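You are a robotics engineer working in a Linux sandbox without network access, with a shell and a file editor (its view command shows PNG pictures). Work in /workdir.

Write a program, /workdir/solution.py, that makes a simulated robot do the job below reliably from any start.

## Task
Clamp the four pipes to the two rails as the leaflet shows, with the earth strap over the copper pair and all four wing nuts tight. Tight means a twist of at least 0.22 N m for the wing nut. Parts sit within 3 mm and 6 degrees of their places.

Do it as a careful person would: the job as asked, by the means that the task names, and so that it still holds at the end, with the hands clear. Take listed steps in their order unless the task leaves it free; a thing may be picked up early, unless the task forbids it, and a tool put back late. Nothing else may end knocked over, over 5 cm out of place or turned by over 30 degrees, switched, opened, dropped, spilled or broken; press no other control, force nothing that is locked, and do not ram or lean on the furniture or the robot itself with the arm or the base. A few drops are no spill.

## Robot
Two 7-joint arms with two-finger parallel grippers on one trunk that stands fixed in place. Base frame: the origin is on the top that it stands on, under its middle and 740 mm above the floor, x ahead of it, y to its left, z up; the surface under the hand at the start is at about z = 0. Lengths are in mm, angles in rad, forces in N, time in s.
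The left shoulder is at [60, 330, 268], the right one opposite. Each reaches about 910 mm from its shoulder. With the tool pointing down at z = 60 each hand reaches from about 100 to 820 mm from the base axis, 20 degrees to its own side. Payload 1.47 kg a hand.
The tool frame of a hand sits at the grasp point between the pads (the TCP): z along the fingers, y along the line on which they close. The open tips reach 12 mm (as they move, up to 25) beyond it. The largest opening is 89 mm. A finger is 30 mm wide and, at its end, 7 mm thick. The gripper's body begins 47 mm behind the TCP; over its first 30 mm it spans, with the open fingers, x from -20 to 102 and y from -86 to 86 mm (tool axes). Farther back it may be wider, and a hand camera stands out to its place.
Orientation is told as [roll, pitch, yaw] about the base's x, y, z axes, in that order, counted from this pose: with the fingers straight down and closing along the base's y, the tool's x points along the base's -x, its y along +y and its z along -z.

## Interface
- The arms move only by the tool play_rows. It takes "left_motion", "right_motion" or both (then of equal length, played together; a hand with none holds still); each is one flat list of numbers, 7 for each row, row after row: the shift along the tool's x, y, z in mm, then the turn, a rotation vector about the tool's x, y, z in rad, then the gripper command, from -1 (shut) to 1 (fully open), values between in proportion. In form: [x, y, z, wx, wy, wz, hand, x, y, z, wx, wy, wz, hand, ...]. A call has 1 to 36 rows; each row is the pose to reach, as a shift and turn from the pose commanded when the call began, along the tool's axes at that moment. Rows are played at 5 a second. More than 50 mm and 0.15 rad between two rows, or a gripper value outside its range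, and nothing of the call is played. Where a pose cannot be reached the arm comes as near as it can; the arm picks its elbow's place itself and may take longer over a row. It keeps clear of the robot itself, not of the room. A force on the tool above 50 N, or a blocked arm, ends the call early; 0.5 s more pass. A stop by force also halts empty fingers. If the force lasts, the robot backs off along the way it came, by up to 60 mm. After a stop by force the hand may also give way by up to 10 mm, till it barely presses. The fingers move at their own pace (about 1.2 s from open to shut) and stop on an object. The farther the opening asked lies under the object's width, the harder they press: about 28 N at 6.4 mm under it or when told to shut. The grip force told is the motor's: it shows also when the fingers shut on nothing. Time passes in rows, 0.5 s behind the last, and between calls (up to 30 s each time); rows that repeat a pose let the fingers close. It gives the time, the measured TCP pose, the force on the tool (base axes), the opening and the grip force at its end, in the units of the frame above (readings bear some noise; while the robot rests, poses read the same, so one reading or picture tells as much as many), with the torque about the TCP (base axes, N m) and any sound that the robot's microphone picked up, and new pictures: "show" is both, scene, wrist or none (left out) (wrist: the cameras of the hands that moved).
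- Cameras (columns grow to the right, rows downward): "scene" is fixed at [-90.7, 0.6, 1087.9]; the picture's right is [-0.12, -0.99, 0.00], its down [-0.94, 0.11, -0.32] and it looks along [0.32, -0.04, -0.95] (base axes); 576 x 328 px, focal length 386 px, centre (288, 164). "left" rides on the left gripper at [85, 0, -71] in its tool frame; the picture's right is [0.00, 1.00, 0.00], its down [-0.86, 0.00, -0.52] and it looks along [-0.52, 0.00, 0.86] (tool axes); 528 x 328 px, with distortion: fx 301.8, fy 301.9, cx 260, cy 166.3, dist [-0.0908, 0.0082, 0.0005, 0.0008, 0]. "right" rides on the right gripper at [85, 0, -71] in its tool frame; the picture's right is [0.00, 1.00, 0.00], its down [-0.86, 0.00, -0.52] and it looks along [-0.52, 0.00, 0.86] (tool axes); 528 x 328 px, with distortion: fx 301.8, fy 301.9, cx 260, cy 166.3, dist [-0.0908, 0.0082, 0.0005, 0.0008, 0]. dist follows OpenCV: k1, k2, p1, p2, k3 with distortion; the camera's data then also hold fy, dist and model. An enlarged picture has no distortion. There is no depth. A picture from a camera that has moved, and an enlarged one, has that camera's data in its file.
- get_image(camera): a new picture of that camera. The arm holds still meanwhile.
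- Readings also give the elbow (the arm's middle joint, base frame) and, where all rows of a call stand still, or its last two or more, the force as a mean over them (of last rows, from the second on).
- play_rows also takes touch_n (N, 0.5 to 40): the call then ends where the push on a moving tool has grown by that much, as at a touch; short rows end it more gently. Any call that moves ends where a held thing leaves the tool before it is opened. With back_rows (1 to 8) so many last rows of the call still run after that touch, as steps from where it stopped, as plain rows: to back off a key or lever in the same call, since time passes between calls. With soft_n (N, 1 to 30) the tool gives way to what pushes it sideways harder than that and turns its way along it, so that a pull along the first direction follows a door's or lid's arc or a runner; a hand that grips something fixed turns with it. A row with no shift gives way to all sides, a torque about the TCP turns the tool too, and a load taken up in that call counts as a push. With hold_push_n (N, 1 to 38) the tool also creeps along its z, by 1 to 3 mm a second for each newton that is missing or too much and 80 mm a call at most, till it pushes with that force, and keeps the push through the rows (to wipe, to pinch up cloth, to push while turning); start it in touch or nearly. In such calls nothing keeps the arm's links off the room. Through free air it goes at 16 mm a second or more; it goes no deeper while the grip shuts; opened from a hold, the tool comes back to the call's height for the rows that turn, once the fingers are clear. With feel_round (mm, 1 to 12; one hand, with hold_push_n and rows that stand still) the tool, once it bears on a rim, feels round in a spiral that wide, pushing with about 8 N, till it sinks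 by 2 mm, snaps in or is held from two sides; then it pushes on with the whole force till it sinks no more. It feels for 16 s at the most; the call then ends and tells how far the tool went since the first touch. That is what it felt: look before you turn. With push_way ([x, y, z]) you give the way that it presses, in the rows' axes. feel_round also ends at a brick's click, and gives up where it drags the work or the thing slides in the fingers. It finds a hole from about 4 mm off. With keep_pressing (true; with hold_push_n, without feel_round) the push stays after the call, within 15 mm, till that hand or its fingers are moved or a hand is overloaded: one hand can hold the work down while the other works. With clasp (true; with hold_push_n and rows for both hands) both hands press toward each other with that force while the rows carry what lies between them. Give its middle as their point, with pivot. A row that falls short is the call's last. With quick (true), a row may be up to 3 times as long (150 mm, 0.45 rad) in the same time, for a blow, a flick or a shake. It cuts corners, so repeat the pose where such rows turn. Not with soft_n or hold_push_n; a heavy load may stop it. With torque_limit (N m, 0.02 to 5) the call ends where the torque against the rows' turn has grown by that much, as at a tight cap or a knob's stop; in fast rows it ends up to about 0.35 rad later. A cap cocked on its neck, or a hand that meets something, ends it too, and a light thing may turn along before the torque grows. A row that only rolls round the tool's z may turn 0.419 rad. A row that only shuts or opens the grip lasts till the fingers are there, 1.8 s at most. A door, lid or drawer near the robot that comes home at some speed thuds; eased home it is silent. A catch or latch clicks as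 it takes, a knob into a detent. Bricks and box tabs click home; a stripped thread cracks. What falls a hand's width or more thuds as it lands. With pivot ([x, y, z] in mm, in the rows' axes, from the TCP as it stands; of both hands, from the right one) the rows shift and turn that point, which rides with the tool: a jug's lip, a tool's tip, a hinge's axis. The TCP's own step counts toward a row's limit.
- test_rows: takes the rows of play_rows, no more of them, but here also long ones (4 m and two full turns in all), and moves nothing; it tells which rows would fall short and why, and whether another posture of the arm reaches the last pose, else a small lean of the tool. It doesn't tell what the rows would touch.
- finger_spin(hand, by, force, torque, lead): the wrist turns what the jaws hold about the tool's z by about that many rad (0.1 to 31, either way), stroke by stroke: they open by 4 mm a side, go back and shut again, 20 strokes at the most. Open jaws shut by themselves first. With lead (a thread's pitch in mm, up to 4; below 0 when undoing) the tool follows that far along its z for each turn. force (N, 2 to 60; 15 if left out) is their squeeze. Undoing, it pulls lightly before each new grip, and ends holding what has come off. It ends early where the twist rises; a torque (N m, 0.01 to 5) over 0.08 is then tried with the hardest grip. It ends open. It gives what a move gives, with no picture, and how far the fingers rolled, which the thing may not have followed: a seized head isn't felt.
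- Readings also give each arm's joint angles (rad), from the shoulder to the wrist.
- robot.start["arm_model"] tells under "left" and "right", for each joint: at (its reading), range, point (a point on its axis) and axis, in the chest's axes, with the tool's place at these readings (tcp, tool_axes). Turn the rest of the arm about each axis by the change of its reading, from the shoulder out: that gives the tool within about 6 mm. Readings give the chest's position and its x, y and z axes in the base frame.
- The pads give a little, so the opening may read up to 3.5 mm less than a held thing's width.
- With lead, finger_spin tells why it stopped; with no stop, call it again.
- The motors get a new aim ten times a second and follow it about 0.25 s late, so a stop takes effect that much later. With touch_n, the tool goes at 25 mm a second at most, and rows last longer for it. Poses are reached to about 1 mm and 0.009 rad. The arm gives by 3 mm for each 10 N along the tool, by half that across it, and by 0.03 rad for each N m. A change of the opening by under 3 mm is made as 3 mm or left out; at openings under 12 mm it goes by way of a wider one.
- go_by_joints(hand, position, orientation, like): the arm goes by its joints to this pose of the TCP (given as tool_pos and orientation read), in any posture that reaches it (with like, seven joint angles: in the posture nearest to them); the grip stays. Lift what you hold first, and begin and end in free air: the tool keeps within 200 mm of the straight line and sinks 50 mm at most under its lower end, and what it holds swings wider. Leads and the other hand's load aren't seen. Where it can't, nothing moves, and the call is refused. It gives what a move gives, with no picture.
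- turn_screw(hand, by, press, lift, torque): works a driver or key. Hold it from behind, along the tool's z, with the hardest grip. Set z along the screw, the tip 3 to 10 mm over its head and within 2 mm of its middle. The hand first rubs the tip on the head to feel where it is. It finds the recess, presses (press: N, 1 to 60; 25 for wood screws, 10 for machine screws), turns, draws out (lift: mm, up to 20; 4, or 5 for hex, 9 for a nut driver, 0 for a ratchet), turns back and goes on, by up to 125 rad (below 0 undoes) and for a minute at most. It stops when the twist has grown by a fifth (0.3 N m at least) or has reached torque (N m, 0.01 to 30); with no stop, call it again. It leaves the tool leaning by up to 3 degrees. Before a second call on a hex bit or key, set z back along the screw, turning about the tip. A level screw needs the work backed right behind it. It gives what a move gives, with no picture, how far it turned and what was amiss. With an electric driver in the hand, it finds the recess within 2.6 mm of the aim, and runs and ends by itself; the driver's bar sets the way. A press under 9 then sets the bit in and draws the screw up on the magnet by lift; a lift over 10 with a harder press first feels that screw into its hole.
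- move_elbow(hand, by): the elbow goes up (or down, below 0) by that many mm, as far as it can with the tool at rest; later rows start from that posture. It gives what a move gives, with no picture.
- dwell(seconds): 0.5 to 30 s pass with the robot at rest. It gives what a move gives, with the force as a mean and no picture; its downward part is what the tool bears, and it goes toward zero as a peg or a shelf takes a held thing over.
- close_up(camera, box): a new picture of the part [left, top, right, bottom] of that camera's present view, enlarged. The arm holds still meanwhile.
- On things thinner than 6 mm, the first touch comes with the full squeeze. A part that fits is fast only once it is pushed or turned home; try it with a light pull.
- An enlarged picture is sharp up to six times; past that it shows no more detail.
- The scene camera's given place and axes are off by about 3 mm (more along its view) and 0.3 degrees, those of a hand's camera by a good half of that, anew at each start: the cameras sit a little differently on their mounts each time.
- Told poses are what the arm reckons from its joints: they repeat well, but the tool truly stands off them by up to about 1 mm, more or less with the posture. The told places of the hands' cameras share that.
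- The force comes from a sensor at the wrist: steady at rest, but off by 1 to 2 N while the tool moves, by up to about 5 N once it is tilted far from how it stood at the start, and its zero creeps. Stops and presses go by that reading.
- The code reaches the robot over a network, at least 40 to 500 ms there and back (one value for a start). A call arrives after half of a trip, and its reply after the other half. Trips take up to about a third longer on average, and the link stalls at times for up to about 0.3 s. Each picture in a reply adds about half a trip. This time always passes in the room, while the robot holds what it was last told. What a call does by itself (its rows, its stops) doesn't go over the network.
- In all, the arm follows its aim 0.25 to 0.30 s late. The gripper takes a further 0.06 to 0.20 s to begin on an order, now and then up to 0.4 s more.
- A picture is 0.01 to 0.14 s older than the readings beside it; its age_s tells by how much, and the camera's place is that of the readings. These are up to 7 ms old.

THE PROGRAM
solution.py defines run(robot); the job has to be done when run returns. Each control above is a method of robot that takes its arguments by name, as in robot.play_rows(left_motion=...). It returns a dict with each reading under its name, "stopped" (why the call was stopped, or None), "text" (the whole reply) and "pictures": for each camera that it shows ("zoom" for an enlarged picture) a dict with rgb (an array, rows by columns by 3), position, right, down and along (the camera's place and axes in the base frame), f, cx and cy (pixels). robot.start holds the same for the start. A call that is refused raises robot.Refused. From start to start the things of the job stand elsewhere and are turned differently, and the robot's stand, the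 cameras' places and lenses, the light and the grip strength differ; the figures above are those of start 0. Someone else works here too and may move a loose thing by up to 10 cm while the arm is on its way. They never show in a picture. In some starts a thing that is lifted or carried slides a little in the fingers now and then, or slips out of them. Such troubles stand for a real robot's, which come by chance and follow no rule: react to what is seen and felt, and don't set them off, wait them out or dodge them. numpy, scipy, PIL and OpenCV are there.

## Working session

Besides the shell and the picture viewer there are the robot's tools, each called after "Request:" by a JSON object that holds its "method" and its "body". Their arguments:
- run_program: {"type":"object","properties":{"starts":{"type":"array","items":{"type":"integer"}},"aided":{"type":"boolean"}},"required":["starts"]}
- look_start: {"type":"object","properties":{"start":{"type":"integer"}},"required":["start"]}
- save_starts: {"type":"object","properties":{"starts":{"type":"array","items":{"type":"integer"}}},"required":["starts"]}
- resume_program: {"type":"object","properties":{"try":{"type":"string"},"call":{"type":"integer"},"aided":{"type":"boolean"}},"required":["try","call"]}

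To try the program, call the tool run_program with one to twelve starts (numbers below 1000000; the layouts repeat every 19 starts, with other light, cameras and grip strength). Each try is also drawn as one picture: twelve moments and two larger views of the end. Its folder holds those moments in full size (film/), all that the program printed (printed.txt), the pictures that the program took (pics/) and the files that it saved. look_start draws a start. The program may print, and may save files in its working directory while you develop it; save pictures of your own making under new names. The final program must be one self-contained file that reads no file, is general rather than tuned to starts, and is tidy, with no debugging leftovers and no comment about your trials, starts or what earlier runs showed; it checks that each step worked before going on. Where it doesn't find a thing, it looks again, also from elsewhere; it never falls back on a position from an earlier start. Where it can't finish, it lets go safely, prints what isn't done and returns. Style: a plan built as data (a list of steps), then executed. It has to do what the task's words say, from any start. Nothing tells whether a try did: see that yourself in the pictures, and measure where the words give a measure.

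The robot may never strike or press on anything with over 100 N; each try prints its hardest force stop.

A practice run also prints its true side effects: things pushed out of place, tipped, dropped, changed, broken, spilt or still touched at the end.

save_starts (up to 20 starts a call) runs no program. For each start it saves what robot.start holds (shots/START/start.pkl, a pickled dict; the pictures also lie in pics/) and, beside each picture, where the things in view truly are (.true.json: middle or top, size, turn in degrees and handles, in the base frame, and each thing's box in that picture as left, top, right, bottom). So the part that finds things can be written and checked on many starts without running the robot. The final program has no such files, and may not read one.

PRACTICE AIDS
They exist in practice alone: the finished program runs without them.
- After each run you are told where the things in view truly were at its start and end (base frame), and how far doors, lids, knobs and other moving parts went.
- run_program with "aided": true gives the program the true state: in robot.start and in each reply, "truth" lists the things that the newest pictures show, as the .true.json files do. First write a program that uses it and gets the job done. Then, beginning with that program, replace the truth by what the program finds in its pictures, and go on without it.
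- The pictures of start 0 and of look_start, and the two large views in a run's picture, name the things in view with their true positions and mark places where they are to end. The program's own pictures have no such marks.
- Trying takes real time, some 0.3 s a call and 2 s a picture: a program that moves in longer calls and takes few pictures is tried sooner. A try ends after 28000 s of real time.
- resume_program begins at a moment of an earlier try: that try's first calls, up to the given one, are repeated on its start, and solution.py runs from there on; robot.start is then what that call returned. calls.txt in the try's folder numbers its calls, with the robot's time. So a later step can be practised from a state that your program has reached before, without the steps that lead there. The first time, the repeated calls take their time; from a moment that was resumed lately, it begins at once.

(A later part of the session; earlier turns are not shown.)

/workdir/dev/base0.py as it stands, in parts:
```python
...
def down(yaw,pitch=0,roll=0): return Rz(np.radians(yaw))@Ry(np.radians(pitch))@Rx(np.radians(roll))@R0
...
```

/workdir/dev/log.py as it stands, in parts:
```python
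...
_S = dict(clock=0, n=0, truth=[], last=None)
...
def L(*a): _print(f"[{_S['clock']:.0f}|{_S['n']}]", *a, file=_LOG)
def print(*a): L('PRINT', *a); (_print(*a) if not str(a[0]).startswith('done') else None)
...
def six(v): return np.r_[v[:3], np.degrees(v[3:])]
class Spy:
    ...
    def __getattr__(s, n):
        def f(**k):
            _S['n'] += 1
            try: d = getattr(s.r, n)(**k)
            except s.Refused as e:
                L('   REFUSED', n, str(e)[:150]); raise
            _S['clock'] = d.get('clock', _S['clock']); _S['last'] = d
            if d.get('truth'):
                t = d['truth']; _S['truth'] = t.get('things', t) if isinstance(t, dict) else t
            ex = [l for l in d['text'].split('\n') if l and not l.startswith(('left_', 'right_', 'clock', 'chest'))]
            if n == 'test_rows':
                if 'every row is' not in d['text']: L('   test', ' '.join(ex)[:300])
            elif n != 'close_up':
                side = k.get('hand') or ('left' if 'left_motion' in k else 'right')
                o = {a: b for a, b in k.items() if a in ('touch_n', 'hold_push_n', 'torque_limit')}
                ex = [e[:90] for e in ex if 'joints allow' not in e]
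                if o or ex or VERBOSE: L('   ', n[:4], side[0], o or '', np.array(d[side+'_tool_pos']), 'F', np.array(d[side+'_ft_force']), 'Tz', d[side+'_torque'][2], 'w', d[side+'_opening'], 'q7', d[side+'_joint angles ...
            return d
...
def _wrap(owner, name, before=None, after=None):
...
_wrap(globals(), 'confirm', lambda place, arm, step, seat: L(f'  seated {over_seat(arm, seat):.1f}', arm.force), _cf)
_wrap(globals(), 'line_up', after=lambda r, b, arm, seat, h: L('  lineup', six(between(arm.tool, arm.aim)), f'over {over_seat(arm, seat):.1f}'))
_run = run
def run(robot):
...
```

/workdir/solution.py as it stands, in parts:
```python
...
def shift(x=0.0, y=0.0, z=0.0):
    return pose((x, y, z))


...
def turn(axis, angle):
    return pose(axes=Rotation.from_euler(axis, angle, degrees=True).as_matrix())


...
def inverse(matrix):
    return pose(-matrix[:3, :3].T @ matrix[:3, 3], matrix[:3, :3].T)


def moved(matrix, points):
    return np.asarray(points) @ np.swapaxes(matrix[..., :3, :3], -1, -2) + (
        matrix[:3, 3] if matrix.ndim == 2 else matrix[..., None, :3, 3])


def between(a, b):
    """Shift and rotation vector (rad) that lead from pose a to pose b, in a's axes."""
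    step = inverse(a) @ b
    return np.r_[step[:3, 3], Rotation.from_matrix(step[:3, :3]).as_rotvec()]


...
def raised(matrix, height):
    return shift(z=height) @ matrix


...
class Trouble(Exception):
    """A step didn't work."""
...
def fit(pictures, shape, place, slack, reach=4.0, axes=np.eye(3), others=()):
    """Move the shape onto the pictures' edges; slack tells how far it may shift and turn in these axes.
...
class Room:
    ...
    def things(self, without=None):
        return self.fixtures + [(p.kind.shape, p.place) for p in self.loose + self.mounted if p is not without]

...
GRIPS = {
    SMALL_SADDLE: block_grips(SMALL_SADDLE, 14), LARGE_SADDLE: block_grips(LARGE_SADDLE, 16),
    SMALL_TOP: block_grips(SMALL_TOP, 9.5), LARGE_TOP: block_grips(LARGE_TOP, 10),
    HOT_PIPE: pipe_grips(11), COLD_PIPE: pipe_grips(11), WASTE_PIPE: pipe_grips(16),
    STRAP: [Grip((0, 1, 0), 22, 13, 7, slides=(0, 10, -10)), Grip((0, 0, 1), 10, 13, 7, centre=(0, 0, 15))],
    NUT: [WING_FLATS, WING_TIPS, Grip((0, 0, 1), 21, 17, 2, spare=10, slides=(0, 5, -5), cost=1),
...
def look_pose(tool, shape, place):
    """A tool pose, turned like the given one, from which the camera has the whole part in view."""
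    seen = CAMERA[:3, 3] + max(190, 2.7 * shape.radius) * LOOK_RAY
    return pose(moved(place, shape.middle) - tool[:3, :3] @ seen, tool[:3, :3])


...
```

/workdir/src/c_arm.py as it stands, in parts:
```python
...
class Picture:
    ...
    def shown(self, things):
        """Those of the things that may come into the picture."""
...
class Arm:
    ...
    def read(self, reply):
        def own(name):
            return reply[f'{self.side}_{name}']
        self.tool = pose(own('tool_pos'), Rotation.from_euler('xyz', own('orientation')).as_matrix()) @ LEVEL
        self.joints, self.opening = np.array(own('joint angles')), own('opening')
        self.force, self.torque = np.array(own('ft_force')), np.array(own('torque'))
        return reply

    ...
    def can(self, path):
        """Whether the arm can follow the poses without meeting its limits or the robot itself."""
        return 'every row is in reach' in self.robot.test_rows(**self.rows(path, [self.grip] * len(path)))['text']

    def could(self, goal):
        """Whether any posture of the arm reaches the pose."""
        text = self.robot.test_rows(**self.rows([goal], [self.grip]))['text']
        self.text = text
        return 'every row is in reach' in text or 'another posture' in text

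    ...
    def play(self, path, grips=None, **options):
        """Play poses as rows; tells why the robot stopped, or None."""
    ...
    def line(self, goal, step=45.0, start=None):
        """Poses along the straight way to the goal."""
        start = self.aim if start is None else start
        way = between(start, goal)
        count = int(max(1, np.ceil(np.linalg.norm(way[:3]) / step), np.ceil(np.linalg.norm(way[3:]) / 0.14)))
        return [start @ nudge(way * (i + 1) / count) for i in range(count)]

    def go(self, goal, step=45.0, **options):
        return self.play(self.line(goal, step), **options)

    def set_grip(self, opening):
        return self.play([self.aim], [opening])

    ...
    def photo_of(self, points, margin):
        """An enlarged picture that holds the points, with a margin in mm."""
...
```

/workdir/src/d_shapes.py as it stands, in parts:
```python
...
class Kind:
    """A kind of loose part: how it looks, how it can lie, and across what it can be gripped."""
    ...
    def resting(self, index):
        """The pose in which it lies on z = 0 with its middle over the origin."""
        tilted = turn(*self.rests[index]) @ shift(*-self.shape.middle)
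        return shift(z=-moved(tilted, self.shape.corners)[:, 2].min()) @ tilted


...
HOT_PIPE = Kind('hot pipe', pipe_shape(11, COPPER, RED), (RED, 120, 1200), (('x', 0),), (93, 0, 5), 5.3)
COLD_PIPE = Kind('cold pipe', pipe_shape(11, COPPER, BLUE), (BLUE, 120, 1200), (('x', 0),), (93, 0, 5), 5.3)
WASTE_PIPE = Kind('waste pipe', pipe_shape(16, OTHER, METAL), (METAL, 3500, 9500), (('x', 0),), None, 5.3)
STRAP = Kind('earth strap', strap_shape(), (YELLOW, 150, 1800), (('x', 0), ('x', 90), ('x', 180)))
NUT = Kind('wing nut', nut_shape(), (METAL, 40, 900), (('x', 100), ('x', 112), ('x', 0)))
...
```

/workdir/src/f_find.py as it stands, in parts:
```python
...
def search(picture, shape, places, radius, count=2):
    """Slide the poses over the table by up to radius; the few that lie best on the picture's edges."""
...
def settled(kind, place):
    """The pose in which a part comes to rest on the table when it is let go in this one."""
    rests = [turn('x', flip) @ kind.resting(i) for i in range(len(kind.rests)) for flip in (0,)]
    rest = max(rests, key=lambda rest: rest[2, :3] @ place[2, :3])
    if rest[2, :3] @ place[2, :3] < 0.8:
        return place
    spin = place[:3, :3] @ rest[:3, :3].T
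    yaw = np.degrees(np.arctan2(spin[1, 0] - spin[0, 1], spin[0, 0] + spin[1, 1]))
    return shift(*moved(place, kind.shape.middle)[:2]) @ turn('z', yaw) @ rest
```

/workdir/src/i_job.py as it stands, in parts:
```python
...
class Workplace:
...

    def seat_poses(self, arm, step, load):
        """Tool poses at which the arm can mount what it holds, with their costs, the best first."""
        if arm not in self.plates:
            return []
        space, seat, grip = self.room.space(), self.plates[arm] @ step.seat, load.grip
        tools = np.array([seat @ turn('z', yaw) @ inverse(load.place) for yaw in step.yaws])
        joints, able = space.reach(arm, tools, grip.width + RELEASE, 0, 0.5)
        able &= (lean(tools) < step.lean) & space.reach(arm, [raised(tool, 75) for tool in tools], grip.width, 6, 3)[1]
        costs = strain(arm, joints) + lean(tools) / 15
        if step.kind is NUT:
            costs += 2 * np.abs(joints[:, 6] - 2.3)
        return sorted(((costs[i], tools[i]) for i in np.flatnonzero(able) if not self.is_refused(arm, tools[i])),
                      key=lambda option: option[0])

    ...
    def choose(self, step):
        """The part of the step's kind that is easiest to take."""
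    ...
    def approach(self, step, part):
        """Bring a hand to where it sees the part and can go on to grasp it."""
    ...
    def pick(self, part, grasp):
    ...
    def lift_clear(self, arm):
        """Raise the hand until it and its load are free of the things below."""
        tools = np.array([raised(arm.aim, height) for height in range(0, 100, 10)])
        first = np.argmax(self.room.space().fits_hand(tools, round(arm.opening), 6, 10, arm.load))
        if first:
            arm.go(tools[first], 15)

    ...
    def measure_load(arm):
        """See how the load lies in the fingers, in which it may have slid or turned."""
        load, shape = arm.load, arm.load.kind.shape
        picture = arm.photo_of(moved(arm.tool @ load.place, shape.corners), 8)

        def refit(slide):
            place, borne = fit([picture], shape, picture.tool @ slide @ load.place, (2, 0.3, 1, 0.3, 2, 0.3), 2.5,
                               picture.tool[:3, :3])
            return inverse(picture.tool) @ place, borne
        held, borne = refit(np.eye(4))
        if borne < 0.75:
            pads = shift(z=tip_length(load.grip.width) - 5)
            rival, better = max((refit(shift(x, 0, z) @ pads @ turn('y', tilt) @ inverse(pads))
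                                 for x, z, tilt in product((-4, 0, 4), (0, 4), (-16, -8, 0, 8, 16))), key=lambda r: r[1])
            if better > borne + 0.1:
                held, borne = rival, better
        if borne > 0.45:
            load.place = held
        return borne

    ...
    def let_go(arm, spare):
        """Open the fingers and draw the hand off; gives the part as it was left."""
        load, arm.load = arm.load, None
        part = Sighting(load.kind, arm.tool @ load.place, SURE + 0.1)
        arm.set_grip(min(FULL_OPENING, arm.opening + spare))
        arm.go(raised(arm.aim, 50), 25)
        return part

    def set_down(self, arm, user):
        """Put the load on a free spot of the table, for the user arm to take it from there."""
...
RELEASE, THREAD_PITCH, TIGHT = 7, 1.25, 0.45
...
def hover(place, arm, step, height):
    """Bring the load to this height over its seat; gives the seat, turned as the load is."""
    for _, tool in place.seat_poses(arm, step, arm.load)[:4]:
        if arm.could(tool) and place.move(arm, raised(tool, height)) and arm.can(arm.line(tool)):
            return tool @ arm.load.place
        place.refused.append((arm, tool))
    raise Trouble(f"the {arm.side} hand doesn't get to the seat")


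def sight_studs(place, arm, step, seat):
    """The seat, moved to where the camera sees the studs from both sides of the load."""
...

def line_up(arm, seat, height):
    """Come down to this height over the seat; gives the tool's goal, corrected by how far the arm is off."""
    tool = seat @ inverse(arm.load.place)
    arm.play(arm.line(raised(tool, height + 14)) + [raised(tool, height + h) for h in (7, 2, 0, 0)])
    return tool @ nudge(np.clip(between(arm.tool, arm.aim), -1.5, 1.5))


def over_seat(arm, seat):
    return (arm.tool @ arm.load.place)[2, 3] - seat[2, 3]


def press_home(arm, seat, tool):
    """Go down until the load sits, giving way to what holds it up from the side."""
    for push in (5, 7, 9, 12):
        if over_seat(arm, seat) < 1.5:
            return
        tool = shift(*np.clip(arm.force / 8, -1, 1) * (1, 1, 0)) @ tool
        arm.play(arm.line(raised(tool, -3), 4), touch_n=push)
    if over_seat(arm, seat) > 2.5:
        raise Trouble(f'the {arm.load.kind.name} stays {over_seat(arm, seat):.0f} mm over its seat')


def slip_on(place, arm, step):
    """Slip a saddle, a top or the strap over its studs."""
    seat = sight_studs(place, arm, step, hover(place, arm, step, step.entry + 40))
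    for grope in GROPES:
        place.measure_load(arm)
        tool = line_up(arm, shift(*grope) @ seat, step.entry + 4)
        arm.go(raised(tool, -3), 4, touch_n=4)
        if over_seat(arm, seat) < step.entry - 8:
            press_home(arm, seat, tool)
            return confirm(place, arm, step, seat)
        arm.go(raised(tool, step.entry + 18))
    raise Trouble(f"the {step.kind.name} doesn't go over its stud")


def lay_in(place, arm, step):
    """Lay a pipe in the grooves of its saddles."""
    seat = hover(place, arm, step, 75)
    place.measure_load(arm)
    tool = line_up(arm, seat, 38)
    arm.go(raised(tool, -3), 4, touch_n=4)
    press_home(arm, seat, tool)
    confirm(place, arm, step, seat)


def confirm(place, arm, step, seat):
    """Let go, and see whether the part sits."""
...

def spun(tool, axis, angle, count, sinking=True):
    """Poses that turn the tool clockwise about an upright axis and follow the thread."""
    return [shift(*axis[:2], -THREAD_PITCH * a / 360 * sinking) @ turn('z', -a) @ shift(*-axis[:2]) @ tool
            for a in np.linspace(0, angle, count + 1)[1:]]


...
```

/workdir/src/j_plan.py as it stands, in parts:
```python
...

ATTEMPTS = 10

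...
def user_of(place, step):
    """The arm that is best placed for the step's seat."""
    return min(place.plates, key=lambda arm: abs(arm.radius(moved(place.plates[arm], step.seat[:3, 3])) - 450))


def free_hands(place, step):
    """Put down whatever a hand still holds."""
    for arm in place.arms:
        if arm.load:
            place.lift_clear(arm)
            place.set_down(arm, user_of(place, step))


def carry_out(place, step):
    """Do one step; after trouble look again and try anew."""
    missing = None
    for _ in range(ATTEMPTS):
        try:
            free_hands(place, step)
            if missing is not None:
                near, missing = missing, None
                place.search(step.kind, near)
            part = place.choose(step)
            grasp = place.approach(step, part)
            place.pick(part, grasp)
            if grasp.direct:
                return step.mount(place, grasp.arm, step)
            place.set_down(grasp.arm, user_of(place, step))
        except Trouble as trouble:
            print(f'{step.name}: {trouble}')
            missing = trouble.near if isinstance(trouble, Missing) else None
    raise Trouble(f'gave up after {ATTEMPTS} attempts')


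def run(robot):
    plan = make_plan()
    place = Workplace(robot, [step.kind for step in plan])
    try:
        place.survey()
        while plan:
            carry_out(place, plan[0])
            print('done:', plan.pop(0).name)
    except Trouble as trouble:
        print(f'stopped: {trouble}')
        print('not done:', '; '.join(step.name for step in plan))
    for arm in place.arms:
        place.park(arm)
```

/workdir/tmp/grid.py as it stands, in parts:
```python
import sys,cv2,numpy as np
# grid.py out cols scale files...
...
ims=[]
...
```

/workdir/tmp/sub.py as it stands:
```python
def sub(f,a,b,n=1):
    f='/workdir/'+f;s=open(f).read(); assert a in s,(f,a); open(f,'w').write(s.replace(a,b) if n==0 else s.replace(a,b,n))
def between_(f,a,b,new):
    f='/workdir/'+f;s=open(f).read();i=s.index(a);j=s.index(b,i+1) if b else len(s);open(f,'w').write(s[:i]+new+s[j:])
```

```bash
cd /workdir && python3 - <<'EOF'
exec(open('/workdir/tmp/sub.py').read())
sub('src/c_arm.py',"        self.text = text\n","")
sub('src/f_find.py',"""    rests = [turn('x', flip) @ kind.resting(i) for i in range(len(kind.rests)) for flip in (0,)]
    rest = max(rests, key=lambda rest: rest[2, :3] @ place[2, :3])""","""    rest = max(map(kind.resting, range(len(kind.rests))), key=lambda rest: rest[2, :3] @ place[2, :3])""")
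sub('src/c_arm.py',"""    def set_grip(self""","""    def press(self, path, force, **options):
        \"\"\"Play poses while pushing straight down.\"\"\"
        return self.play(path, hold_push_n=force, push_way=(-self.aim[2, :3]).tolist(), **options)

    @property
    def carried(self):
        return self.tool @ self.load.place

    def set_grip(self""")
sub('src/i_job.py',"def seat_poses(self, arm, step, load):","def seat_poses(self, arm, step, load, headroom=0.5):")
sub('src/i_job.py',"grip.width + RELEASE, 0, 0.5)","grip.width + RELEASE, 0, headroom)")
sub('src/i_job.py',"place.seat_poses(arm, step, arm.load)[:4]","place.seat_poses(arm, step, arm.load, headroom=-2.5)[:4]")
sub('src/i_job.py',"""        load, shape = arm.load, arm.load.kind.shape
        picture""","""        load, shape = arm.load, arm.load.kind.shape
        if load.kind in PIPES:
            return 1
        picture""")
sub('src/i_job.py',"product((-4, 0, 4), (0, 4), (-16, -8, 0, 8, 16))","product((-4, 0, 4), (0, 4, 8), (-16, -8, 0, 8, 16))")
sub('src/d_shapes.py',"STRAP = Kind(","PIPES = HOT_PIPE, COLD_PIPE, WASTE_PIPE\nSTRAP = Kind(")
between_('src/i_job.py',"def line_up(","def spun(",'''def over_seat(arm, seat):
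    return arm.carried[2, 3] - seat[2, 3]


def lower(arm, seat, height, to=-3, step=4):
    """Come over the seat at this height, and go on down until the load touches something."""
    tool = seat @ inverse(arm.load.place)
    arm.play(arm.line(raised(tool, height + 14)) + [raised(tool, height + h) for h in (7, 2, 0, 0)])
    arm.go(raised(tool, to), step, touch_n=4)


def check_hold(place, arm, seat):
    """Make sure that the load still lies in the fingers as it did."""
    place.measure_load(arm)
    error = between(seat, arm.carried)
    if np.linalg.norm(error[:2]) > 2.5 or np.degrees(np.linalg.norm(error[3:])) > 3:
        raise Trouble(f'the {arm.load.kind.name} has shifted in the fingers')


def slip_on(place, arm, step):
    """Slip a saddle, a top or the strap over its studs."""
    seat = sight_studs(place, arm, step, hover(place, arm, step, step.entry + 40))
    place.measure_load(arm)
    lower(arm, seat, step.entry + 4)
    for push in (6, 12):
        if over_seat(arm, seat) > 1.5:
            check_hold(place, arm, seat)
        if over_seat(arm, seat) > 1.5:
            arm.press([arm.aim] * 3, push, feel_round=4)
    if over_seat(arm, seat) > 2.5:
        raise Trouble(f'the {step.kind.name} stays {over_seat(arm, seat):.0f} mm over its seat')
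    confirm(place, arm, step, seat)


def lay_in(place, arm, step):
    """Lay a pipe in the grooves of its saddles."""
    seat = hover(place, arm, step, 75)
    lower(arm, seat, 38, to=-4)
    for push in (6, 9):
        if over_seat(arm, seat) > 1.5:
            arm.go(raised(arm.aim, -over_seat(arm, seat) - 3), 4, touch_n=push)
    if over_seat(arm, seat) > 15:
        raise Trouble(f'the {step.kind.name} stays {over_seat(arm, seat):.0f} mm over its seat')
    confirm(place, arm, step, seat)


def confirm(place, arm, step, seat):
    """Let go, and see whether the part sits."""
    shape, part = step.kind.shape, place.let_go(arm, RELEASE)
    place.room.loose.append(part)
    look = look_pose(arm.aim, shape, seat)
    if arm.can(arm.line(look)):
        arm.go(look)
    picture = arm.photo_of(moved(seat, shape.corners), 8)
    others = picture.shown(place.room.things(without=part))
    starts, slack = [seat, part.place], (2, 2, 1, 0.5, 0.5, 2)
    if step.kind in PIPES:
        starts, slack = [seat @ shift(x) for x in (0, -5, 5, -10, 10)], (3, 0.3, 0.05, 0.01, 0.01, 0.3)
    part.place, borne = max((fit([picture], shape, start, slack, 3, seat[:3, :3], others) for start in starts),
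                            key=lambda result: result[1])
    error = between(seat, part.place)
    if borne < 0.45 or np.linalg.norm(error[:3]) > 2.7 or np.degrees(np.linalg.norm(error[4:])) > 4.5:
        raise Trouble(f"the {step.kind.name} doesn't sit right")
    place.room.loose.remove(part)
    place.room.mounted.append(part)


''')
between_('src/j_plan.py',"def free_hands(","def run(",'''def carry_out(place, step):
    """Do one step; after trouble look again and try anew."""
    missing, mountings = None, 0
    for _ in range(ATTEMPTS):
        try:
            arm = next((arm for arm in place.arms if arm.load), None)
            if arm:
                place.lift_clear(arm)
            else:
                if missing is not None:
                    near, missing = missing, None
                    place.search(step.kind, near)
                part = place.choose(step)
                grasp = place.approach(step, part)
                place.pick(part, grasp)
                arm, mountings = grasp.arm, 3 * grasp.direct
            if mountings:
                mountings -= 1
                return step.mount(place, arm, step)
            place.set_down(arm, user_of(place, step))
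        except Trouble as trouble:
            print(f'{step.name}: {trouble}')
            missing = trouble.near if isinstance(trouble, Missing) else None
    raise Trouble(f'gave up after {ATTEMPTS} attempts')


''')
sub('src/j_plan.py',"ATTEMPTS = 10","ATTEMPTS = 16")
sub('dev/log.py',"""_wrap(globals(), 'line_up', after=lambda r, b, arm, seat, h: L('  lineup', six(between(arm.tool, arm.aim)), f'over {over_seat(arm, seat):.1f}'))
""","""_wrap(globals(), 'lower', after=lambda r, b, arm, seat, h, **k: L('  lowered', f'over {over_seat(arm, seat):.1f} (from {h:.1f})', (arm.carried-seat)[:2,3]))
import io, base64, zlib
def _named():
    d = {k: v for k, v in globals().items() if isinstance(v, (Kind, Shape))}
    d.update({k+'.shape': v.shape for k, v in d.items() if isinstance(v, Kind)})
    d.update({f'{k.name}.g{i}': g for k, gs in GRIPS.items() for i, g in enumerate(gs)})
    return d
def _save(r, b, place, step):
    names = {id(v): k for k, v in _named().items()}
    class Pk(pickle.Pickler):
        def persistent_id(s, o): return 'robot' if isinstance(o, Spy) else (o.__name__ if isinstance(o, type) and o.__name__ in globals() and globals()[o.__name__] is o and not o.__module__.startswith(('scipy', 'numpy')) else names.get(id(o)))
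    place.room.key = place.room.last_space = None
    f = io.BytesIO(); Pk(f).dump((place, _S['n']))
    open(f'state{len(place.room.mounted):02d}_{_S["n"]}.bin', 'wb').write(base64.b64encode(zlib.compress(f.getvalue())))
_wrap(globals(), 'carry_out', after=_save)
def _resume(text):
    global Workplace, make_plan
    mp, W = make_plan, Workplace
    def load(robot, kinds):
        names = {**globals(), **_named(), 'robot': robot, 'Workplace': W}
        class Un(pickle.Unpickler):
            def persistent_load(s, k): return names[k]
        place, _S['n'] = Un(io.BytesIO(zlib.decompress(base64.b64decode(text)))).load()
        W.survey = lambda s: None
        del _S['plan'][:len(place.room.mounted)]
        globals()['Workplace'] = W
        return place
    def plan(): _S['plan'] = mp(); return _S['plan']
    Workplace, make_plan = load, plan
""")
sub('dev/log.py',"if a in ('touch_n', 'hold_push_n', 'torque_limit')}","if a in ('touch_n', 'hold_push_n', 'torque_limit', 'feel_round')}")
sub('dev/log.py',"ex = [e[:90] for e in ex if 'joints allow' not in e]","ex = [e.replace('the force on the tool changed by as much as was asked','touch').replace('stopped in row','st').split('; the ')[0][:100] for e in ex if 'joints allow' not in e]")
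EOF
cat > tmp/res.sh <<'EOF'
#!/bin/bash
# tmp/res.sh RUN NN : append resume from state NN of that run; prints the call number
f=$(ls /workdir/runs/$1/state$2_*.bin); echo "_resume('$(cat $f)')" >> /workdir/solution.py; echo call $(basename $f .bin | cut -d_ -f2)
EOF
chmod +x tmp/res.sh
cat > dev/probe.py <<'EOF'

def _nut(arm,tag,seat,step):
    L('NUT',tag,f"rel entry {over_seat(arm,seat)-step.entry:.1f}",(arm.carried-seat)[:2,3],'F',arm.force,'T',arm.torque*100,'q7',arm.joints[6])
def start_thread(place, arm, step, seat):
    for g in [(2,0),(0,-2),(0,0)]:
        lower(arm, shift(*g)@seat, step.entry+4, to=step.entry-8, step=1.5)
        _nut(arm,f'touch {g}',seat,step); place.measure_load(arm)
        arm.press([arm.aim]*3, 5, feel_round=3)
        _nut(arm,'felt',seat,step); place.measure_load(arm)
        if g!=(0,0): arm.go(raised(arm.aim,15),3,touch_n=8)
    for i in range(3):
        arm.press(spun(arm.aim, arm.carried[:3,3], 90, 11, sinking=False), 5)
        _nut(arm,'turned',seat,step); place.measure_load(arm)
    arm.go(raised(arm.aim, 5), 0.7, touch_n=8)
    _nut(arm,'pulled',seat,step); place.measure_load(arm)
_mp=make_plan
def make_plan():
    p=_mp(); return [p[i] for i in (0,1,4,5,8,9,12,13,14)]
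EOF
tmp/mk.sh log probe
```

```text
1995 solution.py
```

Request:
{"method": "run_program", "body": {"starts": [2], "aided": true}}

```text
start 2: the program ran to its end; ended at 1558 s after 1784 calls; force stops 1, the hardest at 50 N; side effects: pc nut0 is still touched; picture: runs/029_start2/film.png
truly, at the start (base frame, mm): small clamp saddle middle [153.0, 9.0, 11.0], turned 77.0 degrees; small clamp top middle [540.0, -45.0, 11.0], turned -38.0 degrees; hot copper pipe middle [340.0, 403.0, 17.0], turned -90.0 degrees; small clamp saddle middle [219.0, -183.0, 11.0], turned -22.0 degrees; small clamp top middle [286.0, -32.0, 11.0], turned 51.0 degrees; cold copper pipe middle [340.0, 453.0, 17.0], turned -90.0 degrees; large clamp saddle middle [441.0, -56.0, 14.0], turned 108.0 degrees; large clamp top middle [610.0, -132.0, 13.0], turned -8.0 degrees; waste pipe middle [340.0, 508.0, 22.0], turned -90.0 degrees; large clamp saddle middle [309.0, -302.0, 14.0], turned -31.0 degrees; large clamp top middle [426.0, -242.0, 13.0], turned 120.0 degrees; waste pipe middle [340.0, 569.0, 22.0], turned -90.0 degrees; earth strap middle [141.0, 485.0, 10.0], turned -66.0 degrees; wing nut middle [170.0, 112.0, 7.0], turned 152.0 degrees; wing nut middle [109.0, 167.0, 7.0], turned 28.0 degrees; wing nut middle [191.0, 257.0, 7.0], turned -173.0 degrees
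truly, at the end (base frame, mm): small clamp saddle middle [405.0, 253.0, 32.0], turned 90.0 degrees; small clamp top middle [405.0, 253.0, 54.0], turned -90.0 degrees; hot copper pipe middle [340.0, 274.0, 43.0], turned -90.0 degrees; small clamp saddle middle [275.0, 252.0, 32.0], turned -90.0 degrees; small clamp top middle [275.0, 252.0, 54.0], turned 90.0 degrees; cold copper pipe middle [339.0, 232.0, 43.0], turned -90.0 degrees; large clamp saddle middle [441.0, -56.0, 14.0], turned 108.0 degrees; large clamp top middle [610.0, -132.0, 13.0], turned -8.0 degrees; waste pipe middle [340.0, 508.0, 22.0], turned -90.0 degrees; large clamp saddle middle [309.0, -302.0, 14.0], turned -31.0 degrees; large clamp top middle [426.0, -242.0, 13.0], turned 120.0 degrees; waste pipe middle [340.0, 569.0, 22.0], turned -90.0 degrees; earth strap middle [340.0, 253.0, 74.0], turned -180.0 degrees; wing nut middle [275.0, 252.0, 86.0], turned -42.0 degrees; wing nut middle [360.0, -70.0, 11.0], turned 60.0 degrees; wing nut middle [191.0, 257.0, 7.0], turned -173.0 degrees
wing nut on the near small top: the wing nut doesn't get tight
wing nut on the near small top: the left hand doesn't get to the seat
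wing nut on the near small top: the left hand doesn't get to the seat
wing nut on the near small top: the left hand doesn't get to the seat
wing nut on the near small top: no hand gets at the wing nut
wing nut on the near small top: no hand gets at the wing nut
wing nut on the near small top: no hand gets at the wing nut
wing nut on the near small top: the left hand doesn't get to the seat
wing nut on the near small top: the left hand doesn't get to the seat
wing nut on the near small top: the left hand doesn't get to the seat
stopped: gave up after 16 attempts
not done: wing nut on the near small top; wing nut on the far small top
end 1558.2 1784
```

```bash
cd /workdir && ls runs/029_start2/*.bin; n=$(grep -n "done: earth" runs/029_start2/log.txt | cut -d: -f1); tail -n +$((n+1)) runs/029_start2/log.txt | head -75 | cut -c1-210
```

```text
runs/029_start2/state01_81.bin
runs/029_start2/state02_112.bin
runs/029_start2/state03_131.bin
runs/029_start2/state04_152.bin
runs/029_start2/state05_180.bin
runs/029_start2/state06_208.bin
runs/029_start2/state07_238.bin
[258|240]    test right hand would fall short: row 1 (row 1: the arm would meet the robot's body; short by 534.0 mm and 1.466 rad; another posture of the arm reaches the last pose)
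[269|246] inspect wing nut [169.7 111.5   6.5] moved [-1.6 -0.2 -0.3] q0.84 up-0.18 true [-0.3 -0.5 -0.5] y152.0 t100
[269|247] PICK wing nut right w 39 [173.8 119.2  24.7] b62 l0 cost 6.2 relay
[274|250]     play r {'touch_n': 4} [174.3 119.5  25.2] F [0.2 0.4 0.1] Tz 0.0 w 47.5 q7 0.253 
[277|253]   load [ 0.1 -0.3 -0.4 -0.4 -0.2 -0.2] borne 0.95 w38.9 true [-0.6 -1.4 -0.9] y151.0 t100
[281|257]    REFUSED go_by_joints it found no way there; nothing moved
[281|258]    REFUSED go_by_joints it found no way there; nothing moved
[293|265]     play r {'touch_n': 3} [160.5  97.1  28.1] F [ 3.  -0.1  0.8] Tz 0.36 w 38.9 q7 -0.246 ['st 15 (right hand): touch']
[295|267] SET DOWN [160.7 110.7  10.6]
[295|268]    test right hand would fall short: row 1 (row 1: the arm would meet the robot's body; short by 59.0 mm and 1.745 rad; another posture of the arm reaches the last pose)
[300|271]    REFUSED go_by_joints it found no way there; nothing moved
[300|272]    REFUSED go_by_joints it found no way there; nothing moved
[300|273]    REFUSED go_by_joints it found no way there; nothing moved
[300|274]    REFUSED go_by_joints it found no way there; nothing moved
[301|276]    REFUSED go_by_joints it found no way there; nothing moved
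[301|277]    REFUSED go_by_joints it found no way there; nothing moved
[301|278]    REFUSED go_by_joints it found no way there; nothing moved
[301|279]    REFUSED go_by_joints it found no way there; nothing moved
[301|280]    REFUSED go_by_joints it found no way there; nothing moved
[306|283]    REFUSED go_by_joints it found no way there; nothing moved
[306|283]   NO WAY right [108.1 171.5 108. ] b-64 l0
[306|284]    test right hand would fall short: row 1 (row 1: the arm would meet the other arm; short by 287.0 mm and 0.157 rad; another posture of the arm reaches the last pose)
[308|286] inspect wing nut [108.6 166.8   6.6] moved [-1.6 -0.4 -0.1] q0.92 up-0.18 true [-0.4 -0.2 -0.4] y28.0 t100
[308|287] PICK wing nut right w 39 [114.  156.7  27.1] b-62 l10 cost 8.0 relay
[314|290]     play r {'touch_n': 2} [113.9 157.2  25.7] F [0.6 0.6 0.1] Tz 0.03 w 47.5 q7 2.325 ['st 8 (right hand): touch']
[317|294]   load [ 0.2 -0.3 -0.9 -0.7 -0.1 -0.1] borne 0.94 w38.9 true [-0.6  0.3 -1. ] y27.0 t99
[318|296]    REFUSED go_by_joints it found no way there; nothing moved
[318|297]    REFUSED go_by_joints it found no way there; nothing moved
[318|298]    REFUSED go_by_joints it found no way there; nothing moved
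[318|299]    REFUSED go_by_joints it found no way there; nothing moved
[320|301]    REFUSED go_by_joints it found no way there; nothing moved
[320|302]    REFUSED go_by_joints it found no way there; nothing moved
[320|303]    REFUSED go_by_joints it found no way there; nothing moved
[325|306]    REFUSED go_by_joints it found no way there; nothing moved
[325|306]   NO WAY right [160.2 173.5  75.4] b90 l66
[333|310]     play r {'touch_n': 3} [345.6 -41.6  29.3] F [1.2 1.4 1.9] Tz -0.28 w 38.9 q7 2.805 ['st 15 (right hand): touch']
[336|312] SET DOWN [360.  -49.6  10.6]
[336|312]   NO WAY right [ 130. -700.  380.] b-79 l0
[336|313]    test left hand would fall short: row 1 (row 1: the arm would meet the robot's body; short by 472.0 mm and 1.309 rad; no clear posture reaches the last pose from here; it does with the tool turned b
[345|317] inspect wing nut [212.1  15.9   6.8] moved [0. 2. 0.] q0.81 up-0.18 true [ 52.1 -86.1  -4.2] y179.0 t0
[345|318] PICK wing nut right w 39 [204.   12.4  24.7] b-157 l0 cost 6.7 relay
[349|321]     play r {'touch_n': 4} [203.9  12.5  25.1] F [ 0.4  0.8 -0.1] Tz 0.01 w 47.5 q7 -2.356 
[352|324]   load [ 0.  -0.3 -1.  -0.1  0.   0. ] borne 0.94 w38.9 true [ 53.  -85.9  42.5] y179.0 t0
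[360|330]     play r {'touch_n': 3} [211.8 -16.4  28.7] F [ 1.6 -2.   0.4] Tz -0.23 w 38.9 q7 -2.859 ['st 15 (right hand): touch']
[362|332] SET DOWN [200.2  -9.7  10.5]
[369|337] inspect wing nut [160.2 102.   10.3] moved [-0.4 -8.7 -0.3] q0.74 up1.00 true [ 0.2  0.  -0.7] y179.0 t0
[369|338] PICK wing nut right w 39 [160.1 102.2  28. ] b89 l0 cost 1.4 direct
[374|341]     play r {'touch_n': 4} [160.5 102.5  28.3] F [ 0.5  1.  -0.5] Tz 0.0 w 47.5 q7 -0.206 
[377|344]   load [-0.2 -0.8 -0.2 -0.1 -0.  -0.1] borne 0.94 w38.9 true [-0.3 -1.2 -1.2] y179.0 t0
[383|351]   stud [-0.6 -0.2  0. ] 0.84
[383|352]    test right hand would fall short: row 1, 2 (row 1: the arm would meet the other arm; short by 28.0 mm and 0.0 rad; no clear posture reaches the last pose from here; it does with the tool turned by 
[383|353]   load [-0.  -0.2 -0.2  0.1 -0.  -0. ] borne 0.92 w38.9 true [-0.9  0.5 -1.7] y45.0 t1
[387|355]     play r {'touch_n': 4} [277.3 251.3 109.5] F [0.7 0.9 0.4] Tz 0.01 w 38.9 q7 2.082 ['st 6 (right hand): touch']
[387|355]   lowered over 12.9 (from 16.9) [0.2 0.6]
[387|355] NUT touch (2, 0) rel entry -0.0 [2.2 0.6] F [0.7 0.9 0.4] T [-14.  11.   1.] q7 2.082
[387|356]   load [ 0.   0.  -0.   0.1 -0.   0. ] borne 0.91 w38.9 true [-1.3 -0.1 -1.1] y45.0 t1
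[392|357]     play r {'hold_push_n': 5, 'feel_round': 3} [274.7 252.2 103.9] F [1.2 1.1 0.3] Tz -0.01 w 38.9 q7 2.086 ['the right tool went since the first touch: [-2.8, 0.4, -5.5]', 'st 3 (right hand): it sank
[392|357] NUT felt rel entry -5.7 [-0.4  1.4] F [1.2 1.1 0.3] T [-12.  12.  -1.] q7 2.086
[392|358]   load [ 0.  -0.  -0.  -0.5 -0.1 -0. ] borne 0.89 w38.9 true [-1.   0.6 -1.7] y45.0 t0
[393|359]     play r {'touch_n': 8} [274.7 252.1 103.6] F [ 0.7  2.5 -0.8] Tz 0.0 w 38.9 q7 2.086 ['st 3 (right hand): touch']
[394|360]     play r  [276.5 250.4 107.9] F [ 1.6  3.2 -2.4] Tz -0.01 w 38.9 q7 2.08 ['stops so far: 1, the hardest at 50 N', 'st 3 (right hand): the force on the tool passed its limit at 50 N (the readings are
[396|361]     play r {'touch_n': 4} [276.4 250.3 107.6] F [ 0.8  1.5 -0.3] Tz -0.01 w 38.9 q7 2.086 ['stops so far: 1, the hardest at 50 N', 'st 5 (right hand): touch']
[396|361]   lowered over 10.9 (from 16.9) [1.4 1.6]
[396|361] NUT touch (0, -2) rel entry -2.0 [ 1.4 -0.4] F [ 0.8  1.5 -0.3] T [-2. -7. -1.] q7 2.086
[396|362]   load [ 0.  -1.3 -2.3 -0.8 -0.1 -0. ] borne 0.86 w38.9 true [ 0.1 -0.5 -0.2] y45.0 t0
[404|363]     play r {'hold_push_n': 5, 'feel_round': 3} [276.7 250.4 106.8] F [0.2 0.6 0. ] Tz 0.02 w 38.9 q7 2.066 ['the right tool went since the first touch: [0.3, 0.3, -1.1]', 'stops so far: 1, the hardest
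[404|363] NUT felt rel entry -5.1 [0.  0.1] F [0.2 0.6 0. ] T [-9.  0.  2.] q7 2.066
[404|364]   load [-0.2 -1.  -0.3  0.6  0.2  0.2] borne 0.89 w38.9 true [-0.9  0.5 -1.3] y45.0 t0
[405|365]     play r {'touch_n': 8} [276.7 250.4 106.3] F [ 0.7  1.8 -1. ] Tz 0.01 w 38.9 q7 2.065 ['stops so far: 1, the hardest at 50 N', 'st 3 (right hand): touch']
[406|366]     play r  [276.6 248.8 117.6] F [ 0.7  1.1 -0.5] Tz 0.0 w 38.9 q7 2.091 ['stops so far: 1, the hardest at 50 N']
[408|367]     play r {'touch_n': 4} [277.3 249.2 111.2] F [1.  0.6 0.3] Tz 0.0 w 38.9 q7 2.089 ['stops so far: 1, the hardest at 50 N', 'st 7 (right hand): touch']
[408|367]   lowered over 11.9 (from 16.9) [0.9 0.1]
[408|367] NUT touch (0, 0) rel entry -1.0 [0.9 0.1] F [1.  0.6 0.3] T [-9. 11.  0.] q7 2.089
[408|368]   load [ 0.1 -0.3 -2.4 -0.8 -0.1 -0. ] borne 0.79 w38.9 true [ 0.2 -0.7  0.5] y45.0 t0
[426|369]     play r {'hold_push_n': 5, 'feel_round': 3} [277.2 249.9 108.7] F [-3.7 -9.1  7.7] Tz 0.04 w 38.9 q7 2.066 ['the right tool went since the first touch: [-0.1, 0.6, -2.3]', 'stops so far: 1, the har
```

```bash
cd /workdir && n=$(grep -n "done: earth" runs/029_start2/log.txt | cut -d: -f1); tail -n +$((n+76)) runs/029_start2/log.txt | sed "s/'stops so far: 1, the hardest at 50 N'//" | head -24 | cut -c1-180; grep -n "get tight" runs/029_start2/log.txt; grep -o "truly.*" runs/029_start2/*.txt | head -0; python3 tmp/grid.py tmp/g.png 3 0.8 runs/029_start2/v03{44,56,58,62,64,68}_load.jpg
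```

```text
[426|369] NUT felt rel entry -6.0 [0.6 0.4] F [-3.7 -9.1  7.7] T [-22.  14.   4.] q7 2.066
[426|370]   load [ 0.  -1.4  0.4 -0.1 -0.2 -0.2] borne 0.91 w38.9 true [-1.   0.2 -1.4] y45.0 t0
[428|371]     play r {'hold_push_n': 5} [272.3 250.  107.5] F [-1.4 -2.4  0. ] Tz 0.01 w 38.9 q7 3.077 []
[428|371] NUT turned rel entry -6.8 [0.8 1.7] F [-1.4 -2.4  0. ] T [-5. 28.  1.] q7 3.077
[428|372]   load [-0.1 -0.   0.6 -0.2  0.1  0. ] borne 0.87 w38.9 true [ 0.5  0.4 -1.7] y-45.0 t0
[429|373]     play r {'hold_push_n': 5} [272.2 250.1 107.4] F [-1.6 -4.1  0.1] Tz 0.0 w 38.9 q7 3.063 ['right hand out of reach, approached as far as the arm can: row 1 (row 1: the
[429|373] NUT turned rel entry -6.3 [1.1 1.5] F [-1.6 -4.1  0.1] T [-9. 18.  0.] q7 3.063
[429|374]   load [ 0.   0.1  0.2 -0.   0.  -0. ] borne 0.87 w38.9 true [ 0.3  0.3 -1.6] y-46.0 t0
[430|375]     play r {'hold_push_n': 5} [272.2 250.1 107.4] F [-1.8 -3.8  0. ] Tz -0.01 w 38.9 q7 3.063 ['right hand out of reach, approached as far as the arm can: row 1 (row 1: t
[430|375] NUT turned rel entry -6.1 [0.9 1.4] F [-1.8 -3.8  0. ] T [-17.  16.  -1.] q7 3.063
[430|376]   load [ 0.   0.1  0.1  0.1  0.  -0. ] borne 0.93 w38.9 true [ 0.3  0.2 -1.5] y-46.0 t0
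[433|377]     play r {'touch_n': 8} [272.2 250.2 107.4] F [-1.8 -4.3 -1.9] Tz 0.01 w 38.9 q7 3.06 [, 'st 8 (right hand): touch']
[433|377] NUT pulled rel entry -6.1 [0.9 1.5] F [-1.8 -4.3 -1.9] T [-10.   3.   1.] q7 3.06
[433|378]   load [ 0.  -0.   0.1 -0.2  0.  -0. ] borne 0.87 w38.9 true [ 0.3  0.1 -1.5] y-46.0 t0
[434|379]     play r  [274.4 252.  106.3] F [ -7.1 -12.5   1.1] Tz -0.03 w 38.9 q7 3.063 []
[434|380]     play r {'torque_limit': 0.15} [274.5 252.1 106.2] F [ -7.2 -12.2   1.2] Tz -0.03 w 38.9 q7 3.063 ['right hand out of reach, approached as far as the arm can: row 1 (r
[435|381]     play r  [274.5 252.1 106.2] F [ -7.2 -11.8   1.2] Tz -0.03 w 38.9 q7 3.063 ['right hand out of reach, approached as far as the arm can: row 1 (row 1: the arm would me
[436|382]     play r  [274.5 252.1 106.2] F [ -7.1 -12.2   1.2] Tz -0.03 w 38.9 q7 3.063 ['right hand out of reach, approached as far as the arm can: row 1 (row 1: the arm would me
[437|383]     play r  [274.5 252.1 106.2] F [ -7.2 -12.1   1.2] Tz -0.02 w 38.9 q7 3.063 ['right hand out of reach, approached as far as the arm can: row 1 (row 1: the arm would me
[438|384]     play r  [274.6 252.2 106.2] F [ -7.1 -11.7   1.4] Tz -0.03 w 38.9 q7 3.063 ['right hand out of reach, approached as far as the arm can: row 1 (row 1: the arm would me
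[438|385]     play r  [274.6 252.2 106.2] F [ -6.8 -11.6   0.9] Tz -0.03 w 38.9 q7 3.063 ['right hand out of reach, approached as far as the arm can: row 1 (row 1: the arm would me
[439|386]     play r  [274.6 252.2 106.2] F [ -7.  -11.4   1. ] Tz -0.02 w 38.9 q7 3.063 ['right hand out of reach, approached as far as the arm can: row 1 (row 1: the arm would me
[440|387]     play r  [274.6 252.2 106.1] F [ -7.  -11.7   1.1] Tz -0.03 w 38.9 q7 3.063 ['right hand out of reach, approached as far as the arm can: row 1 (row 1: the arm would me
[441|388]     play r  [274.6 252.2 106.1] F [ -7.  -11.7   1.1] Tz -0.02 w 38.9 q7 3.063 ['right hand out of reach, approached as far as the arm can: row 1 (row 1: the arm would me
953:[1048|1159] PRINT wing nut on the near small top: the wing nut doesn't get tight
```

View /workdir/tmp/g.png

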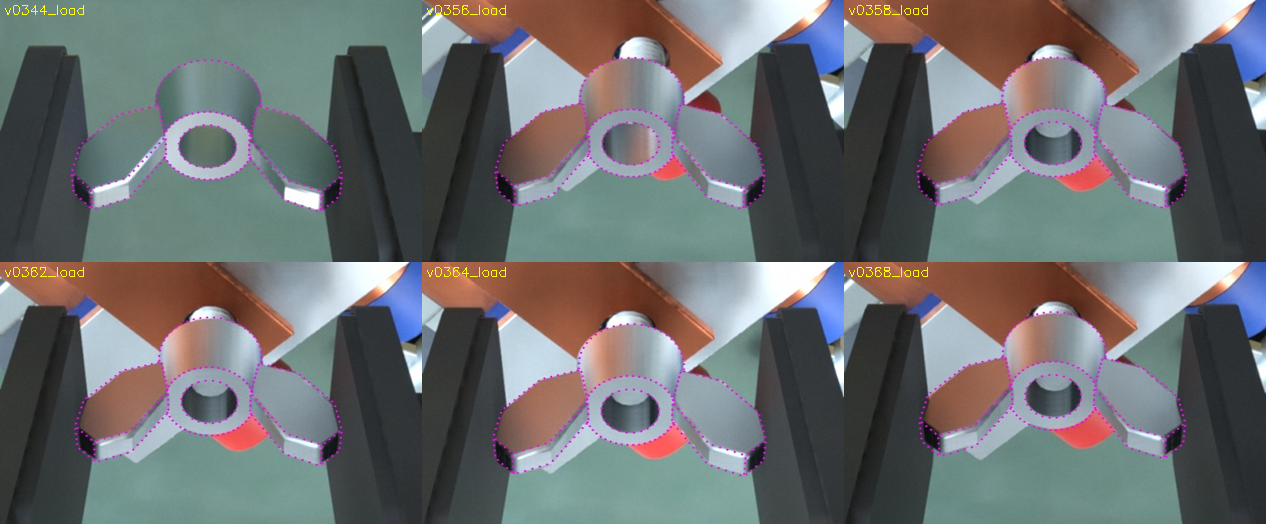

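```bash
cd /workdir && python3 - <<'EOF'
import pickle,numpy as np,glob
f=sorted(glob.glob('shots/*/start.pkl'))[0]
s=pickle.load(open(f,'rb'))
for side in ('left','right'):
    m=s['arm_model'][side]; print(side,np.round(m['axis'][6],2),np.round(m['tool_axes'],2).tolist(),np.round(m['range'],2).tolist())
EOF
tail -n 32 runs/018_start5/printed.txt | cut -c1-170 | head -32; grep -l "finger_spin\|torque_limit" runs/01*/solution.py
```

```text
left [ 0. -0.  1.] [[-1.0, -0.0, 0.0], [-0.0, 1.0, 0.0], [-0.0, 0.0, -1.0]] [[-3.05, 3.05], [-2.02, 2.06], [-3.05, 3.05], [-0.05, 3.16], [-3.05, 3.05], [-1.66, 3.11], [-3.05, 3.05]]
right [ 0. -0. -1.] [[-1.0, -0.0, -0.0], [-0.0, 1.0, -0.0], [0.0, -0.0, -1.0]] [[-3.05, 3.05], [-2.02, 2.06], [-3.05, 3.05], [-0.05, 3.16], [-3.05, 3.05], [-1.66, 3.11], [-3.05, 3.05]]
left  t 111.8 -> [274.7 151.7 109.3] [  0.23   0.   -50.59] F [-1.4 -3.5 -0.4] T [-0.09 -0.03  0.04] open 4.1 gf 25.9 
[([275.0, 152.0, 85.0], -50.0, 0)]
left  t 120.3 -> [274.8 152.  108.3] [ -0.11   0.   -50.48] F [-3.5 -3.4 -0.3] T [-0.06  0.08  0.04] open 4.1 gf 25.2 
left  t 128.7 -> [274.8 152.2 107.7] [ -0.23   0.11 -50.42] F [-3.8 -3.   0. ] T [-0.22 -0.02  0.04] open 4.1 gf 25.9 
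left  t 136.8 -> [274.8 152.1 107.2] [  0.     0.23 -50.48] F [-2.7 -3.1 -0.2] T [-0.12 -0.01  0.04] open 4.1 gf 25.5 
left  t 145.2 -> [275.  151.9 106.3] [ -0.11   0.17 -50.59] F [-3.5 -2.4 -0.2] T [-0.24 -0.09  0.04] open 4.1 gf 25.6 
left  t 153.6 -> [275.  151.7 105.7] [  0.23   0.   -50.19] F [-1.3 -3.5 -0.5] T [-0.17 -0.05  0.06] open 4.1 gf 26.1 
[([275.0, 152.0, 81.0], 130.0, 0)]
left  t 161.5 -> [274.9 152.  105.3] [ -0.23   0.   -50.59] F [-1.1 -3.7 -0.4] T [-0.13 -0.06  0.04] open 4.1 gf 25.6 
left  t 169.3 -> [275.  152.1 105.2] [  0.29   0.   -50.48] F [-0.8 -3.5 -0.3] T [-0.14 -0.02  0.04] open 4.1 gf 25.5 
left  t 177.5 -> [274.8 152.  104.9] [ -0.11   0.   -50.59] F [-1.7 -2.4  2.2] T [-0.04  0.02  0.04] open 4.1 gf 26.0 
left  t 185.6 -> [274.6 152.  104.9] [  0.29   0.11 -50.19] F [-1.8 -2.8  1.8] T [-0.11  0.05  0.05] open 4.1 gf 26.9 
left  t 193.6 -> [274.5 152.2 104.9] [ 0.17  0.   -9.4 ] F [ 0.6  0.  -0.2] T [-0.02  0.04 -0.15] open 4.1 gf 26.0 stopped in row 10 (left hand): the torque grew by the a
stopped in row 10 (left hand): the torque grew by the amount asked; the commanded pose is now the measured one
left  t 194.8 -> [274.6 152.2 104.9] [  0.11   0.   -10.31] F [-0.1 -0.3 -0.2] T [0.   0.04 0.29] open 4.1 gf 25.6 
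left  t 196.1 -> [274.6 152.2 104.9] [  0.06   0.   -12.09] F [-0.3  0.  -0.3] T [-0.04 -0.02  0.29] open 4.1 gf 25.8 
left  t 197.3 -> [274.6 152.2 104.9] [  0.     0.   -13.58] F [-0.2  0.  -0.4] T [ 0.   -0.02  0.3 ] open 4.1 gf 25.7 
left  t 198.5 -> [274.6 152.2 104.9] [  0.    0.  -15.3] F [ 0.  -0.1 -0.3] T [ 0.03 -0.02  0.31] open 4.3 gf 26.4 
left  t 199.8 -> [274.6 152.2 104.9] [  0.     0.   -16.79] F [-0.3 -0.1 -0.2] T [0.   0.   0.42] open 4.3 gf 26.6 
left  t 201.0 -> [274.6 152.2 104.9] [  0.     0.   -17.99] F [-0.6 -0.4 -0.1] T [ 0.   -0.04  0.71] open 4.9 gf 26.3 
left  t 202.2 -> [274.7 152.2 105. ] [ -0.11   0.   -19.48] F [-0.4 -0.4 -0.4] T [-0.01 -0.03  0.78] open 5.7 gf 27.1 
left  t 203.7 -> [274.8 152.2 105. ] [ -0.11   0.   -21.31] F [-0.5 -0.5 -0.4] T [-0.02  0.02  0.86] open 6.8 gf 27.4 
[([275.0, 152.0, 78.0], -16.0, 0)]
left  t 205.4 -> [274.7 152.  105. ] [  0.11   0.   -22.69] F [ 0.1  0.2 -0.5] T [-0.02  0.    0.  ] open 51.3 gf 0.1 
[([275.0, 152.0, 78.0], -16.0, 0)]
runs/017_start5/solution.py
runs/018_start5/solution.py
```

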